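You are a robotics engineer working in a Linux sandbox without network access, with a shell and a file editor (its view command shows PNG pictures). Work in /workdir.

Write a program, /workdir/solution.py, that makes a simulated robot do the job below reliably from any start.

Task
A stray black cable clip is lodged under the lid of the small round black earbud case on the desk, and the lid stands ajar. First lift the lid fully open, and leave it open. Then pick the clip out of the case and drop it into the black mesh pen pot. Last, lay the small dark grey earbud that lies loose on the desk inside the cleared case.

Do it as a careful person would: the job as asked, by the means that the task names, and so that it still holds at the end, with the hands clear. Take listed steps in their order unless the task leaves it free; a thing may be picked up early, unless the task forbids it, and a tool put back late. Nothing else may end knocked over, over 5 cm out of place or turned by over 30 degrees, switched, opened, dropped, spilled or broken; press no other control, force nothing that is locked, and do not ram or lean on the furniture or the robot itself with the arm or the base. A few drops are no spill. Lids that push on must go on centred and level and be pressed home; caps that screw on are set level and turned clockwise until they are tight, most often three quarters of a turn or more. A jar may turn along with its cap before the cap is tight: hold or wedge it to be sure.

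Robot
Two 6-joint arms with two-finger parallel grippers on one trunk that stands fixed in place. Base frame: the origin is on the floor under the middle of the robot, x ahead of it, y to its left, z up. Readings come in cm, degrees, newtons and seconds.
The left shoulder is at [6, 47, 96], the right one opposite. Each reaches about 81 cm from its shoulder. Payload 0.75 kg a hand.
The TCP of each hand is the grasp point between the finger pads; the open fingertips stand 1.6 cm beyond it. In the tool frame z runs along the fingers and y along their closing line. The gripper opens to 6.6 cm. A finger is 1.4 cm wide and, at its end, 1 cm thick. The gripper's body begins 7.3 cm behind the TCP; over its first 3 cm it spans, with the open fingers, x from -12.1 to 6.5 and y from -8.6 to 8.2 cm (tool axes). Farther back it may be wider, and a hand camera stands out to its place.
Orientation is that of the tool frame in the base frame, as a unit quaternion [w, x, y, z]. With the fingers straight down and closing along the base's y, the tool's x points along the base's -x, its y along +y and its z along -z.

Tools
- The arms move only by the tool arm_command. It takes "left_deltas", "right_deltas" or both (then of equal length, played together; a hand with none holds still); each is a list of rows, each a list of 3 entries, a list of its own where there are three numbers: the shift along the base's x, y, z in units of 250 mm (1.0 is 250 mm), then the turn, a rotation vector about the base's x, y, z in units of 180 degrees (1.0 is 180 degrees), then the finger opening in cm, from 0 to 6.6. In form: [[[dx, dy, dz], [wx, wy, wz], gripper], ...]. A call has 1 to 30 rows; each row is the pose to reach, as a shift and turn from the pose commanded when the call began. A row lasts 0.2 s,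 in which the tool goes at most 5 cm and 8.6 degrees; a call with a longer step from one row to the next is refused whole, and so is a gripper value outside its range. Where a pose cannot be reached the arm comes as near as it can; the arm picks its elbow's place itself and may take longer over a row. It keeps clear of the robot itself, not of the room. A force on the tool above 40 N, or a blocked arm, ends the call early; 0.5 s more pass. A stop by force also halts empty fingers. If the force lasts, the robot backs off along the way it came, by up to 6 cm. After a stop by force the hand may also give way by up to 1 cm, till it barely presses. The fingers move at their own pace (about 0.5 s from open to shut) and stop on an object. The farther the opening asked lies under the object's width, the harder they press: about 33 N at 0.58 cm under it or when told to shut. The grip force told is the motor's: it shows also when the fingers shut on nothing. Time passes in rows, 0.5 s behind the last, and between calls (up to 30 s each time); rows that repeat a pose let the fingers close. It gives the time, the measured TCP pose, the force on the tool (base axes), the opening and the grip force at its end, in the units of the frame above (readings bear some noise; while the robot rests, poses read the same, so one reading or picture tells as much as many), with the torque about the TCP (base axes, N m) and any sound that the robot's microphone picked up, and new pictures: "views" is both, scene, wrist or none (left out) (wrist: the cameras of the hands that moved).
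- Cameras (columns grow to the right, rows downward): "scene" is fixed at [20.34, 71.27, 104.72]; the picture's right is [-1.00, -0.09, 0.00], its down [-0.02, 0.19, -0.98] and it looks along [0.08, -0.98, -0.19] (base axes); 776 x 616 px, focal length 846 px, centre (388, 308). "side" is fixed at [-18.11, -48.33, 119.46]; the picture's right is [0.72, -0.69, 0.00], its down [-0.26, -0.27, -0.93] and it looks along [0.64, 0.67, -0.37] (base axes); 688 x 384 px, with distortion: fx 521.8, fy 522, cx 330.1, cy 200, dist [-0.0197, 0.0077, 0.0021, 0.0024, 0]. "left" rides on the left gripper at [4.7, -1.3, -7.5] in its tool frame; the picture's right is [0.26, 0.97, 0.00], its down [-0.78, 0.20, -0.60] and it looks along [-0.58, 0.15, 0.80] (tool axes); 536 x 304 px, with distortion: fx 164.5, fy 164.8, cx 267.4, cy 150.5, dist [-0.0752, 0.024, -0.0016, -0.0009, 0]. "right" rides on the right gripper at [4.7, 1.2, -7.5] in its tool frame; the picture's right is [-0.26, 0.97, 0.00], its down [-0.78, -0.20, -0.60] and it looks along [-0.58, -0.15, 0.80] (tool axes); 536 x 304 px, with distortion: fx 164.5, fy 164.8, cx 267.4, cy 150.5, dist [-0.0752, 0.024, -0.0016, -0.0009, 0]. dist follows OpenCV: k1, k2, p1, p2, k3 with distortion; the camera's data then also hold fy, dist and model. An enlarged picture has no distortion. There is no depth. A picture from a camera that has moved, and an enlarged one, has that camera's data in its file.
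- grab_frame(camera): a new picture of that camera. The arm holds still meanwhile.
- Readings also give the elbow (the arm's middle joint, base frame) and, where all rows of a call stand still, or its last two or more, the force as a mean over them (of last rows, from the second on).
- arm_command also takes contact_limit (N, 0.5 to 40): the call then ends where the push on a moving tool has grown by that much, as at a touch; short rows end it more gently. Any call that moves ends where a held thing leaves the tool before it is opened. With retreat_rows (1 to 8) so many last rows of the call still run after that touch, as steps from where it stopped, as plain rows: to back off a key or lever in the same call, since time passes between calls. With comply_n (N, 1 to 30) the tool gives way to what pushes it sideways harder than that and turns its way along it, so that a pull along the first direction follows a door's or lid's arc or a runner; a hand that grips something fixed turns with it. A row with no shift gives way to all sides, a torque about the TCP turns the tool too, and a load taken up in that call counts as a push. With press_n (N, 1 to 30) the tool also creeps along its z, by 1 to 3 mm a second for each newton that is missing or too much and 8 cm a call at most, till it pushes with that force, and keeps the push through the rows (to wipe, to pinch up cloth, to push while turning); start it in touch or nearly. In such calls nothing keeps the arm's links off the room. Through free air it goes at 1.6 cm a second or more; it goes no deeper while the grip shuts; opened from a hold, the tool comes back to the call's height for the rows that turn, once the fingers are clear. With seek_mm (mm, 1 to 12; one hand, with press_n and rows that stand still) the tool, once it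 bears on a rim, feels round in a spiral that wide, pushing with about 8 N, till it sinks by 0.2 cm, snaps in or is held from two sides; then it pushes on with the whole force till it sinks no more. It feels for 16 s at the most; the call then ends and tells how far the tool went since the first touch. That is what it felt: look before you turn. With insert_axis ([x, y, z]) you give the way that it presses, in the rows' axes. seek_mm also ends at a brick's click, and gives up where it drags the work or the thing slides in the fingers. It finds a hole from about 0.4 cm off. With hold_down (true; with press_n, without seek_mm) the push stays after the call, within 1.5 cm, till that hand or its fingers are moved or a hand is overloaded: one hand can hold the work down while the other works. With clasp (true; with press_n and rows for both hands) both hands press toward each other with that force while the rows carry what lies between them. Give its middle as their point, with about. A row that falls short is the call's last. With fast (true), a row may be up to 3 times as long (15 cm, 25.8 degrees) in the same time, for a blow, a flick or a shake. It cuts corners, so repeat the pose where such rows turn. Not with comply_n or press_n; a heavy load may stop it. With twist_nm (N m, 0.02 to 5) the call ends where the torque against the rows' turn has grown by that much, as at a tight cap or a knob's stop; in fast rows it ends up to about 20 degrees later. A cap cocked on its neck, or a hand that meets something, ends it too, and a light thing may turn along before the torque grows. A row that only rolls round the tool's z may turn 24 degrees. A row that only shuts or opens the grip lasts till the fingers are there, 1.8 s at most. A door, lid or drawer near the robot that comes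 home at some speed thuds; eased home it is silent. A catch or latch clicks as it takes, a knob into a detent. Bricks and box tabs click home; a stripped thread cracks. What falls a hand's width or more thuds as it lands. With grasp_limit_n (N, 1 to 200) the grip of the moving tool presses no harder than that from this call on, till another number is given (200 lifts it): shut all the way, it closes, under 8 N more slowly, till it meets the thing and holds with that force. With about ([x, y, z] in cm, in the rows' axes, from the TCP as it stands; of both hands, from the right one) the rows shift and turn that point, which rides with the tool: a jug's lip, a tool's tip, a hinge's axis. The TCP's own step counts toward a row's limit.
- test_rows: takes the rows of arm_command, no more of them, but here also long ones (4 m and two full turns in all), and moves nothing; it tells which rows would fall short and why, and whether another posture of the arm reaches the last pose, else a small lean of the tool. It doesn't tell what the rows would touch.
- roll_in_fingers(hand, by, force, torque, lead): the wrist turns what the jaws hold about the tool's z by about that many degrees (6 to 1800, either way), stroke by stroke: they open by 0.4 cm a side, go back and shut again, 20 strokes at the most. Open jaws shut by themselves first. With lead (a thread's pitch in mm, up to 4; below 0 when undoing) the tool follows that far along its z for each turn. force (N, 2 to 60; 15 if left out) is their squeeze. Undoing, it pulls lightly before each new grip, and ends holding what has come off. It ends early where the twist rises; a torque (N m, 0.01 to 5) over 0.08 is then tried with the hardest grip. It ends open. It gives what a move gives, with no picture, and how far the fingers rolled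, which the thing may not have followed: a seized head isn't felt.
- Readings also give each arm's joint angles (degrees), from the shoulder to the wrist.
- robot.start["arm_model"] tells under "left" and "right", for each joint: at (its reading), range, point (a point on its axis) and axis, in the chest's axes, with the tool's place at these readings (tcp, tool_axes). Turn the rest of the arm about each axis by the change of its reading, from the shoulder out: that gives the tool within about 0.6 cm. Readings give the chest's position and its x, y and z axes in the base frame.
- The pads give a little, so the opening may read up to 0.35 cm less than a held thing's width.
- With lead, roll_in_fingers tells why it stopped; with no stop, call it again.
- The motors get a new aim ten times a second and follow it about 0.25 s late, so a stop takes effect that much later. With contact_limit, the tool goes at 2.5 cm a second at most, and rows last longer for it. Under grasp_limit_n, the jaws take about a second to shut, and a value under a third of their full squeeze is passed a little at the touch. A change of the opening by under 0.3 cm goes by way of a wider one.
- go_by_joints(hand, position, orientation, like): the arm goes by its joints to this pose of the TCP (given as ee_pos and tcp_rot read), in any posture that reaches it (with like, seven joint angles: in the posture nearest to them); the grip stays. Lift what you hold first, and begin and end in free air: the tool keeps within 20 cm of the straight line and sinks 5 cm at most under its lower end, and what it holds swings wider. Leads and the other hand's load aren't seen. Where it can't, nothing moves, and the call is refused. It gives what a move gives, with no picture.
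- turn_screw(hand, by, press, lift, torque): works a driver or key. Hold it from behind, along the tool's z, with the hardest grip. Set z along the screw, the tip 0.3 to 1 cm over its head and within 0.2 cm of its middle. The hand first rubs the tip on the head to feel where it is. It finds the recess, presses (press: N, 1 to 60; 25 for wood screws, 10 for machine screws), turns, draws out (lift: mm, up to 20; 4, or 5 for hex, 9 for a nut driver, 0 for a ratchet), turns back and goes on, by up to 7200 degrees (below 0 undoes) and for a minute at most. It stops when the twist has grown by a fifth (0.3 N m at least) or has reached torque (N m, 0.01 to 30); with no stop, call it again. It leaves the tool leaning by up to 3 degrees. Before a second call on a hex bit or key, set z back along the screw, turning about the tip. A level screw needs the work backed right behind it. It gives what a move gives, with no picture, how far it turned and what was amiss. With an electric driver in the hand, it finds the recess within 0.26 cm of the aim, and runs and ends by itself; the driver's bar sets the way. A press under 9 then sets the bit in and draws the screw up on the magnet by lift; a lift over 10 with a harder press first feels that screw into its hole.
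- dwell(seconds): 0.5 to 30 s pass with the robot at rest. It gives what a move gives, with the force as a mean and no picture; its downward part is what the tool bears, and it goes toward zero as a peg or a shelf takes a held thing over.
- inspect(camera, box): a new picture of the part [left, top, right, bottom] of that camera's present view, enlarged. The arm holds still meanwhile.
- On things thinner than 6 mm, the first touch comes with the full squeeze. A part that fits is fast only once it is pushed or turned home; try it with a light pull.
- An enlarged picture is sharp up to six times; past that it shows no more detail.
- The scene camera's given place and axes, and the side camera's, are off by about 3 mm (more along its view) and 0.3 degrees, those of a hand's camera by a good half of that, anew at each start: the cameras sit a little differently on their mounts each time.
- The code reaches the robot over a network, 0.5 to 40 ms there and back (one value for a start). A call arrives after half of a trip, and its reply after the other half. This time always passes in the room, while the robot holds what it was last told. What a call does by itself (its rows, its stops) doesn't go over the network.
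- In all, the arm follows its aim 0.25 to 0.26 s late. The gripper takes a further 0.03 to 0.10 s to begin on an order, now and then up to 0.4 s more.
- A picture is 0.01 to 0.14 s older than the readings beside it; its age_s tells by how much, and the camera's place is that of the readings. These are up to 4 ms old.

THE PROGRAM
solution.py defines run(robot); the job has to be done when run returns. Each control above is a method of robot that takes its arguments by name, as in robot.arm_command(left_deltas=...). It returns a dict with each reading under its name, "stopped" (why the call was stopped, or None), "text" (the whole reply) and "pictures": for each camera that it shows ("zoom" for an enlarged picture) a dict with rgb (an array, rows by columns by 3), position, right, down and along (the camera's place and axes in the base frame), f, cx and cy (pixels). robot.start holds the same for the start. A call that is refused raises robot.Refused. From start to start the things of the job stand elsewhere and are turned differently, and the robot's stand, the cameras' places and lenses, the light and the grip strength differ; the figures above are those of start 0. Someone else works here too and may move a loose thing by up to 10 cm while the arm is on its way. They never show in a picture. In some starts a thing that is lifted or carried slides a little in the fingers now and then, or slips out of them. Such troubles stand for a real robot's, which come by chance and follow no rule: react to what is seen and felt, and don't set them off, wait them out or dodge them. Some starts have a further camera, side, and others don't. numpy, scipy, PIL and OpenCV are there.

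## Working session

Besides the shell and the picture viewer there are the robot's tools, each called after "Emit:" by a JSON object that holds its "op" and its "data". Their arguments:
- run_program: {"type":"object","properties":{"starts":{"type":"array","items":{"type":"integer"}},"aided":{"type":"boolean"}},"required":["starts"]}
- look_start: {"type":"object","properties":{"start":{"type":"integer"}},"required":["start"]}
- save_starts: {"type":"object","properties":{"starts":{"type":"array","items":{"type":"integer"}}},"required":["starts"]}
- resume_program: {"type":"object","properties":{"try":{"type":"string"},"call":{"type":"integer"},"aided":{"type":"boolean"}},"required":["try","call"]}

Start 0 reads:
time_s: 0.0
left_ee_pos: [30.04, 18.84, 108.44]
left_tcp_rot: [-0.003, 0.0, 1.0, 0.004]
left_ft_force: [-0.2, -0.2, 0.2]
left_wrist_torque: [-0.07, -0.01, -0.04]
left_opening: 6.6
left_gripper_force: 0.1
left_joint angles: [49.5, 2.7, 0.0, 82.0, 0.0, 95.9, 49.4]
left_elbow: [10.7, 41.35, 125.61]
right_ee_pos: [27.07, -10.43, 106.73]
right_tcp_rot: [-0.003, 0.0, 1.0, -0.004]
right_ft_force: [0.5, -0.1, -0.8]
right_wrist_torque: [0.01, -0.05, -0.02]
right_opening: 6.6
right_gripper_force: 0.0
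right_joint angles: [60.0, 13.0, 0.0, 71.6, 0.0, 96.0, 60.0]
right_elbow: [12.24, -36.04, 123.69]
chest position: [-0.01, 0.01, 96.0]
chest axes: [[1.0, 0.0, 0.0], [0.0, 1.0, 0.0], [0.0, 0.0, 1.0]]
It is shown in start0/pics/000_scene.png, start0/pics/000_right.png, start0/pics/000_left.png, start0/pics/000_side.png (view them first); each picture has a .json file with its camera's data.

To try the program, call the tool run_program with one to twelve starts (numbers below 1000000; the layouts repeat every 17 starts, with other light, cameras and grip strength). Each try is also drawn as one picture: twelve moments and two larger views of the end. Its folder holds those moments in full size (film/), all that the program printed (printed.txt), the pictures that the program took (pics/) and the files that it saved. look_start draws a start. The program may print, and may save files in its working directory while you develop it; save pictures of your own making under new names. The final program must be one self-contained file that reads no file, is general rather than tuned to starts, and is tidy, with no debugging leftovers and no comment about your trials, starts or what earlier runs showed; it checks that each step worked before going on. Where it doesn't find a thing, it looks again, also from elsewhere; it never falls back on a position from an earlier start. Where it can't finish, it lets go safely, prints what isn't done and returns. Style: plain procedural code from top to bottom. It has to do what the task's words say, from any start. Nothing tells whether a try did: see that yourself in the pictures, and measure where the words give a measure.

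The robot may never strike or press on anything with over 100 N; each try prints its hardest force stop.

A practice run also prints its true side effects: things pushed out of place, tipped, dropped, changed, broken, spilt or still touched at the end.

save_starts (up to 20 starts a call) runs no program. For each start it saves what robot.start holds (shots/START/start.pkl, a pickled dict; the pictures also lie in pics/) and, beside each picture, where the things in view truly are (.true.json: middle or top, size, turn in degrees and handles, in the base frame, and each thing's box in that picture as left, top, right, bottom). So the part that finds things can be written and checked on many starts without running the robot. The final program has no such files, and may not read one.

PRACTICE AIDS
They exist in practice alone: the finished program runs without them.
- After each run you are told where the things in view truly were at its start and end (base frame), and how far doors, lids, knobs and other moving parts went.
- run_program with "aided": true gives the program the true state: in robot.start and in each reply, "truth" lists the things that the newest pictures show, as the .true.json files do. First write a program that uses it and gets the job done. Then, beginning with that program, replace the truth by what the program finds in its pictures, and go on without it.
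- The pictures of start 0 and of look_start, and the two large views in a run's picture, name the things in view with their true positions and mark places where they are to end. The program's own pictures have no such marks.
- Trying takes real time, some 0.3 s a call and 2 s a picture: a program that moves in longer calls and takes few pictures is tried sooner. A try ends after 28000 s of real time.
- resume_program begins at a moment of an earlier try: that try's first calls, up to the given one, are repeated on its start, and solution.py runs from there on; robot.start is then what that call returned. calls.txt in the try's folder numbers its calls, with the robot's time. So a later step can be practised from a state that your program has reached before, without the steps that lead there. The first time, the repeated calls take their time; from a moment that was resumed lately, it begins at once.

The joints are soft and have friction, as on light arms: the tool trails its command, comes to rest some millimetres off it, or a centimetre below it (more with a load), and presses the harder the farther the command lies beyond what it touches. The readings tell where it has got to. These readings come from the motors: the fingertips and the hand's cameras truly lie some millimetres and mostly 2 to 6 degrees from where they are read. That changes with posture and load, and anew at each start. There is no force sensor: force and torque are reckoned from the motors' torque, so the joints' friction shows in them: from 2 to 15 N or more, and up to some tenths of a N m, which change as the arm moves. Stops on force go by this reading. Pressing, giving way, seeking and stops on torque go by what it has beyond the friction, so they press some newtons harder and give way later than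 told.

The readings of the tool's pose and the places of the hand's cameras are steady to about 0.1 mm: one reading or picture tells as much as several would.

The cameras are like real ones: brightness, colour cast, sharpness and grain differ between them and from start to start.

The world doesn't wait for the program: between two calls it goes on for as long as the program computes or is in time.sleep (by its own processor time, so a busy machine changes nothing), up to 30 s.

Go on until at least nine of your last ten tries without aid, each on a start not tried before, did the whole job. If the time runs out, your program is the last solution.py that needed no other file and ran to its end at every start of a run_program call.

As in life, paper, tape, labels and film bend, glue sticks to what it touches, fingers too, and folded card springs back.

```bash
cd /workdir; ls -laR . | head -50; cat start0/pics/*.json
```

```text
.:
total 16
drwxr-xr-x  4 agent agent 4096 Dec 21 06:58 .
drwxr-xr-x 22 root  root  4096 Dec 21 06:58 ..
drwxr-xr-x  2 agent agent 4096 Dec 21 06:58 pics
drwxr-xr-x  3 agent agent 4096 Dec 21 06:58 start0

./pics:
total 8
drwxr-xr-x 2 agent agent 4096 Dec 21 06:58 .
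drwxr-xr-x 4 agent agent 4096 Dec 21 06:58 ..

./start0:
total 12
drwxr-xr-x 3 agent agent 4096 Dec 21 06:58 .
drwxr-xr-x 4 agent agent 4096 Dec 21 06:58 ..
drwxr-xr-x 2 agent agent 4096 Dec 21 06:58 pics

./start0/pics:
total 1300
drwxr-xr-x 2 agent agent   4096 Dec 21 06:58 .
drwxr-xr-x 3 agent agent   4096 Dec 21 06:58 ..
-rw-r--r-- 1 agent agent    273 Jan  1  1970 000_left.json
-rw-r--r-- 1 agent agent 216697 Jan  1  1970 000_left.png
-rw-r--r-- 1 agent agent    275 Jan  1  1970 000_right.json
-rw-r--r-- 1 agent agent 220426 Jan  1  1970 000_right.png
-rw-r--r-- 1 agent agent    195 Jan  1  1970 000_scene.json
-rw-r--r-- 1 agent agent 546764 Jan  1  1970 000_scene.png
-rw-r--r-- 1 agent agent    276 Jan  1  1970 000_side.json
-rw-r--r-- 1 agent agent 316854 Jan  1  1970 000_side.png
{"position": [25.38, 17.44, 116.03], "right": [-0.2572, 0.9663, 0.01], "down": [0.7791, 0.2013, 0.5936], "along": [0.5716, 0.1606, -0.8047], "f": 164.5, "cx": 267.4, "cy": 150.5, "fy": 164.8, "dist": [-0.0752, 0.024, -0.0016, -0.0009, 0], "model": "radial", "age_s": 0.043}{"position": [22.42, -9.11, 114.2], "right": [0.2533, 0.9673, -0.0105], "down": [0.7786, -0.1974, 0.5957], "along": [0.5741, -0.159, -0.8032], "f": 164.5, "cx": 267.4, "cy": 150.5, "fy": 164.8, "dist": [-0.0752, 0.024, -0.0016, -0.0009, 0], "model": "radial", "age_s": 0.042}{"position": [20.34, 71.27, 104.72], "right": [-0.9963, -0.086, 0.0], "down": [-0.0163, 0.1885, -0.9819], "along": [0.0844, -0.9783, -0.1892], "f": 846.2, "cx": 388.0, "cy": 308.0, "age_s": 0.02}{"position": [-18.11, -48.33, 119.46], "right": [0.7197, -0.6943, 0.0], "down": [-0.2575, -0.2669, -0.9287], "along": [0.6448, 0.6684, -0.3709], "f": 521.8, "cx": 330.1, "cy": 200.0, "fy": 522.0, "dist": [-0.0197, 0.0077, 0.0021, 0.0024, 0], "model": "radial",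 "age_s": 0.049}
```

View /workdir/start0/pics/000_scene.png

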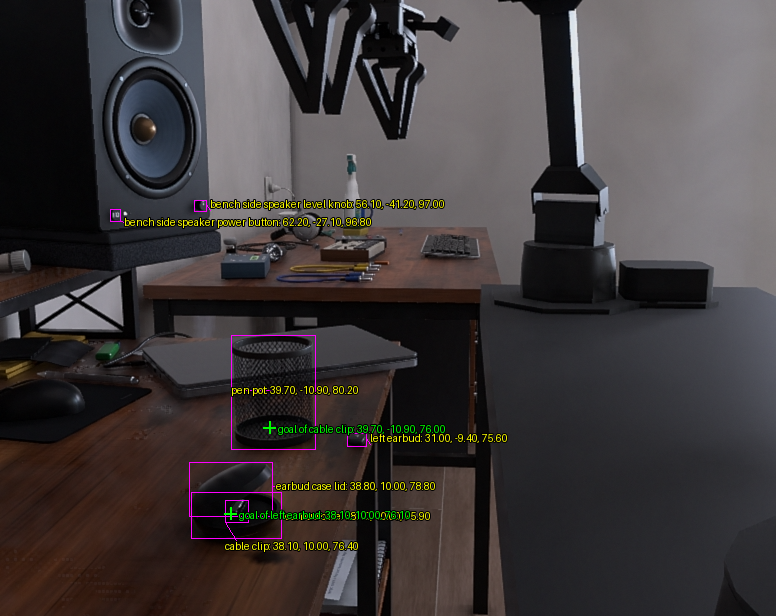

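View /workdir/start0/pics/000_right.png

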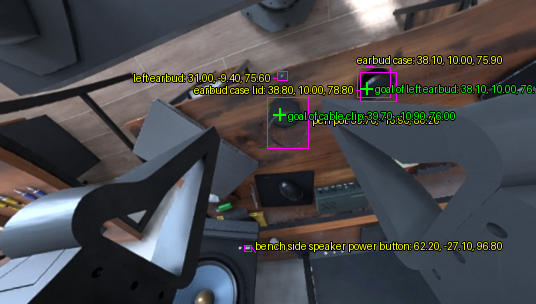

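View /workdir/start0/pics/000_left.png

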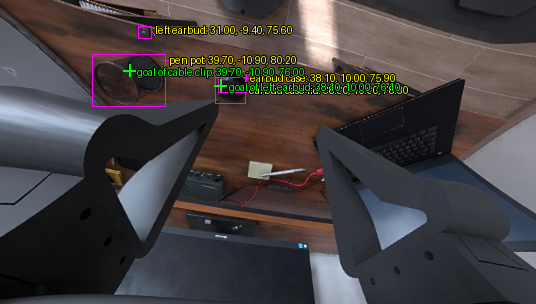

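View /workdir/start0/pics/000_side.png

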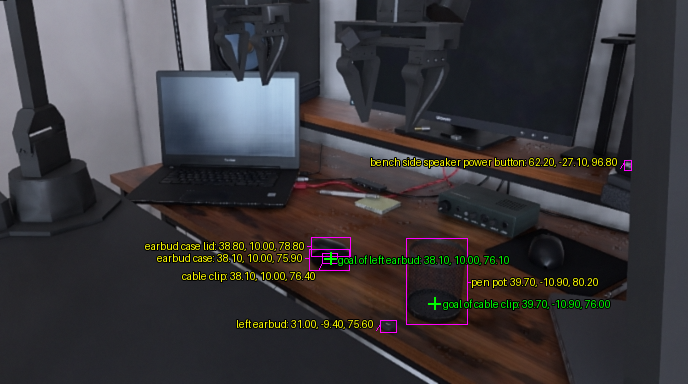

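Emit:
{"op": "save_starts", "data": {"starts": [0,1,2,3,4,5,6,7,8,9,10,11,12,13,14,15,16]}}

```text
shots/0: start.pkl, pics/000_scene.true.json, pics/000_right.true.json, pics/000_left.true.json, pics/000_side.true.json
shots/1: start.pkl, pics/000_scene.true.json, pics/000_right.true.json, pics/000_left.true.json, pics/000_side.true.json
shots/2: start.pkl, pics/000_scene.true.json, pics/000_right.true.json, pics/000_left.true.json, pics/000_side.true.json
shots/3: start.pkl, pics/000_scene.true.json, pics/000_right.true.json, pics/000_left.true.json, pics/000_side.true.json
shots/4: start.pkl, pics/000_scene.true.json, pics/000_right.true.json, pics/000_left.true.json, pics/000_side.true.json
shots/5: start.pkl, pics/000_scene.true.json, pics/000_right.true.json, pics/000_left.true.json, pics/000_side.true.json
shots/6: start.pkl, pics/000_scene.true.json, pics/000_right.true.json, pics/000_left.true.json, pics/000_side.true.json
shots/7: start.pkl, pics/000_scene.true.json, pics/000_right.true.json, pics/000_left.true.json, pics/000_side.true.json
shots/8: start.pkl, pics/000_scene.true.json, pics/000_right.true.json, pics/000_left.true.json, pics/000_side.true.json
shots/9: start.pkl, pics/000_scene.true.json, pics/000_right.true.json, pics/000_left.true.json, pics/000_side.true.json
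shots/10: start.pkl, pics/000_scene.true.json, pics/000_right.true.json, pics/000_left.true.json, pics/000_side.true.json
shots/11: start.pkl, pics/000_scene.true.json, pics/000_right.true.json, pics/000_left.true.json, pics/000_side.true.json
shots/12: start.pkl, pics/000_scene.true.json, pics/000_right.true.json, pics/000_left.true.json, pics/000_side.true.json
shots/13: start.pkl, pics/000_scene.true.json, pics/000_right.true.json, pics/000_left.true.json, pics/000_side.true.json
shots/14: start.pkl, pics/000_scene.true.json, pics/000_right.true.json, pics/000_left.true.json, pics/000_side.true.json
shots/15: start.pkl, pics/000_scene.true.json, pics/000_right.true.json, pics/000_left.true.json, pics/000_side.true.json
shots/16: start.pkl, pics/000_scene.true.json, pics/000_right.true.json, pics/000_left.true.json, pics/000_side.true.json
```

```bash
cd /workdir; nproc; free -g; python3 -c "
import sys,numpy,scipy,cv2,PIL;print(sys.version,numpy.__version__,scipy.__version__,cv2.__version__,PIL.__version__)"; pip list 2>/dev/null
```

```text
2
               total        used        free      shared  buff/cache   available
Mem:               3           0           3           0           0           3
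Swap:              0           0           0
3.13.15 (main, Aug  5 2026, 12:25:43) [GCC 15.3.0] 2.3.5 1.16.1 4.12.0 12.3.0
```

```bash
cd /workdir; ls shots/0 shots/0/pics; cat shots/0/pics/000_scene.true.json; echo; python3 -c "
import pickle,numpy as np
s=pickle.load(open('shots/0/start.pkl','rb'))
for k,v in s.items():
    if k=='pictures':
        for c,p in v.items(): print(c,{a:(b.shape if a=='rgb' else b) for a,b in p.items()})
    else: print(k,':',v)
"
```

```text
shots/0:
pics
start.pkl

shots/0/pics:
000_left.json
000_left.png
000_left.true.json
000_right.json
000_right.png
000_right.true.json
000_scene.json
000_scene.png
000_scene.true.json
000_side.json
000_side.png
000_side.true.json
{"time_s": 0.0, "things": [{"name": "earbud case lid", "centre": [38.8, 10.0, 78.8], "handles": [[35.5, 10.0, 79.8]], "moves": "turns", "axis": [0.0, 1.0, 0.0], "pivot": [41.5, 10.0, 76.6], "now": 24.8, "shut_open": [0.0, 100.0], "box": [189, 462, 272, 516]}, {"name": "cable clip", "centre": [38.1, 10.0, 76.4], "size": [3.0, 1.1, 0.6], "yaw": -90.0, "tilt": 0, "foot_top_z": [76.1, 76.7], "box": [225, 500, 248, 522]}, {"name": "pen pot", "centre": [39.7, -10.9, 80.2], "size": [8.0, 8.0, 9.8], "yaw": -82.0, "tilt": 0, "foot_top_z": [75.3, 85.1], "box": [231, 335, 315, 449]}, {"name": "left earbud", "centre": [31.0, -9.4, 75.6], "size": [1.6, 2.0, 0.7], "yaw": -5.0, "tilt": 0, "foot_top_z": [75.3, 76.0], "box": [347, 433, 366, 446]}, {"name": "earbud case well", "top": [38.1, 10.0, 76.1], "size": [4.8, 3.6], "yaw": -100.0}, {"name": "earbud case", "centre": [38.1, 10.0, 75.9], "size": [7.0, 7.0, 1.2], "yaw": -90.0, "tilt": 0, "foot_top_z": [75.3, 76.5], "box": [191, 492, 281, 538]}, {"name": "bench side speaker power button", "centre": [62.2, -27.1, 96.8], "handles": [[62.0, -27.0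, 96.8]], "moves": "slides", "axis": [0.93, -0.37, 0.0], "now": -0.0, "shut_open": [0.0, 0.2], "box": [110, 209, 120, 221]}, {"name": "bench side speaker level knob", "centre": [56.1, -41.2, 97.0], "handles": [[56.0, -41.2, 97.0]], "moves": "turns", "axis": [0.93, -0.37, 0.0], "pivot": [56.6, -41.4, 97.0], "now": 135.0, "shut_open": [0.0, 270.0], "box": [194, 200, 206, 211]}]}
stopped : None
text : time_s: 0.0
left_ee_pos: [30.04, 18.84, 108.44]
left_tcp_rot: [-0.003, 0.0, 1.0, 0.004]
left_ft_force: [-0.2, -0.2, 0.2]
left_wrist_torque: [-0.07, -0.01, -0.04]
left_opening: 6.6
left_gripper_force: 0.1
left_joint angles: [49.5, 2.7, 0.0, 82.0, 0.0, 95.9, 49.4]
left_elbow: [10.7, 41.35, 125.61]
right_ee_pos: [27.07, -10.43, 106.73]
right_tcp_rot: [-0.003, 0.0, 1.0, -0.004]
right_ft_force: [0.5, -0.1, -0.8]
right_wrist_torque: [0.01, -0.05, -0.02]
right_opening: 6.6
right_gripper_force: 0.0
right_joint angles: [60.0, 13.0, 0.0, 71.6, 0.0, 96.0, 60.0]
right_elbow: [12.24, -36.04, 123.69]
chest position: [-0.01, 0.01, 96.0]
chest axes: [[1.0, 0.0, 0.0], [0.0, 1.0, 0.0], [0.0, 0.0, 1.0]]
time_s : 0.0
left_ee_pos : [30.04, 18.84, 108.44]
left_tcp_rot : [-0.003, 0.0, 1.0, 0.004]
left_ft_force : [-0.2, -0.2, 0.2]
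left_wrist_torque : [-0.07, -0.01, -0.04]
left_opening : 6.6
left_gripper_force : 0.1
left_joint angles : [49.5, 2.7, 0.0, 82.0, 0.0, 95.9, 49.4]
left_elbow : [10.7, 41.35, 125.61]
right_ee_pos : [27.07, -10.43, 106.73]
right_tcp_rot : [-0.003, 0.0, 1.0, -0.004]
right_ft_force : [0.5, -0.1, -0.8]
right_wrist_torque : [0.01, -0.05, -0.02]
right_opening : 6.6
right_gripper_force : 0.0
right_joint angles : [60.0, 13.0, 0.0, 71.6, 0.0, 96.0, 60.0]
right_elbow : [12.24, -36.04, 123.69]
chest position : [-0.01, 0.01, 96.0]
chest axes : [[1.0, 0.0, 0.0], [0.0, 1.0, 0.0], [0.0, 0.0, 1.0]]
scene {'position': array([ 20.34,  71.27, 104.72]), 'right': array([-0.9963, -0.086 ,  0.    ]), 'down': array([-0.0163,  0.1885, -0.9819]), 'along': array([ 0.0844, -0.9783, -0.1892]), 'f': 846.2, 'cx': 388.0, 'cy': 308.0, 'age_s': 0.02, 'rgb': (616, 776, 3)}
right {'position': array([ 22.42,  -9.11, 114.2 ]), 'right': array([ 0.2533,  0.9673, -0.0105]), 'down': array([ 0.7786, -0.1974,  0.5957]), 'along': array([ 0.5741, -0.159 , -0.8032]), 'f': 164.5, 'cx': 267.4, 'cy': 150.5, 'fy': 164.8, 'dist': array([-0.0752,  0.024 , -0.0016, -0.0009,  0.    ]), 'model': 'radial', 'age_s': 0.042, 'rgb': (304, 536, 3)}
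left {'position': array([ 25.38,  17.44, 116.03]), 'right': array([-0.2572,  0.9663,  0.01  ]), 'down': array([0.7791, 0.2013, 0.5936]), 'along': array([ 0.5716,  0.1606, -0.8047]), 'f': 164.5, 'cx': 267.4, 'cy': 150.5, 'fy': 164.8, 'dist': array([-0.0752,  0.024 , -0.0016, -0.0009,  0.    ]), 'model': 'radial', 'age_s': 0.043, 'rgb': (304, 536, 3)}
side {'position': array([-18.11, -48.33, 119.46]), 'right': array([ 0.7197, -0.6943,  0.    ]), 'down': array([-0.2575, -0.2669, -0.9287]), 'along': array([ 0.6448,  0.6684, -0.3709]), 'f': 521.8, 'cx': 330.1, 'cy': 200.0, 'fy': 522.0, 'dist': array([-0.0197,  0.0077,  0.0021,  0.0024,  0.    ]), 'model': 'radial', 'age_s': 0.049, 'rgb': (384, 688, 3)}
arm_model : {'left': {'at': [49.53, 2.73, 0.0, 82.02, -0.02, 95.94, 49.44], 'range': [[-175.0, 175.0], [-104.0, 70.0], [0.0, 0.0], [2.0, 178.0], [-175.0, 175.0], [-105.0, 126.0], [-175.0, 175.0]], 'point': [[6.0, 47.0, -4.8], [6.0, 47.0, 0.0], [6.0, 47.0, 0.0], [10.79, 41.39, 29.68], [23.72, 26.23, 31.51], [30.18, 18.66, 32.43], [30.1, 18.76, 21.95]], 'axis': [[0.0, 0.0, -1.0], [0.7607, 0.6491, 0.0], [0.0, 0.0, 0.0], [0.7607, 0.6491, 0.0], [-0.6463, 0.7576, -0.0915], [0.7607, 0.6491, 0.0003], [0.0076, -0.0094, 0.9999]], 'slides': [False, False, False, False, False, False, False], 'tcp': [30.04, 18.85, 12.45], 'tool_axes': [[-1.0, 0.0007, 0.0068], [0.0008, 1.0, 0.0094], [-0.0068, 0.0094, -0.9999]]}, 'right': {'at': [60.04, 13.0, 0.0, 71.64, 0.01, 95.97, 59.95], 'range': [[-175.0, 175.0], [-104.0, 70.0], [0.0, 0.0], [2.0, 178.0], [-175.0, 175.0], [-105.0, 126.0], [-175.0, 175.0]], 'point': [[6.0, -47.0, -4.81], [6.0, -47.0, 0.0], [6.0, -47.0, 0.0], [12.27, -36.13, 27.89], [22.21, -18.87, 29.76], [27.18, -10.25, 30.69], [27.12, -10.34, 20.22]], 'axis': [[0.0, 0.0, 1.0], [-0.8664,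 0.4993, 0.0], [0.0, 0.0, 0.0], [-0.8664, 0.4993, 0.0], [0.4972, 0.8626, 0.0934], [-0.8664, 0.4993, 0.0002], [-0.0055, -0.0092, -0.9999]], 'slides': [False, False, False, False, False, False, False], 'tcp': [27.08, -10.43, 10.72], 'tool_axes': [[-1.0, -0.0008, 0.0048], [-0.0009, 1.0, -0.0092], [-0.0047, -0.0092, -0.9999]]}}
```

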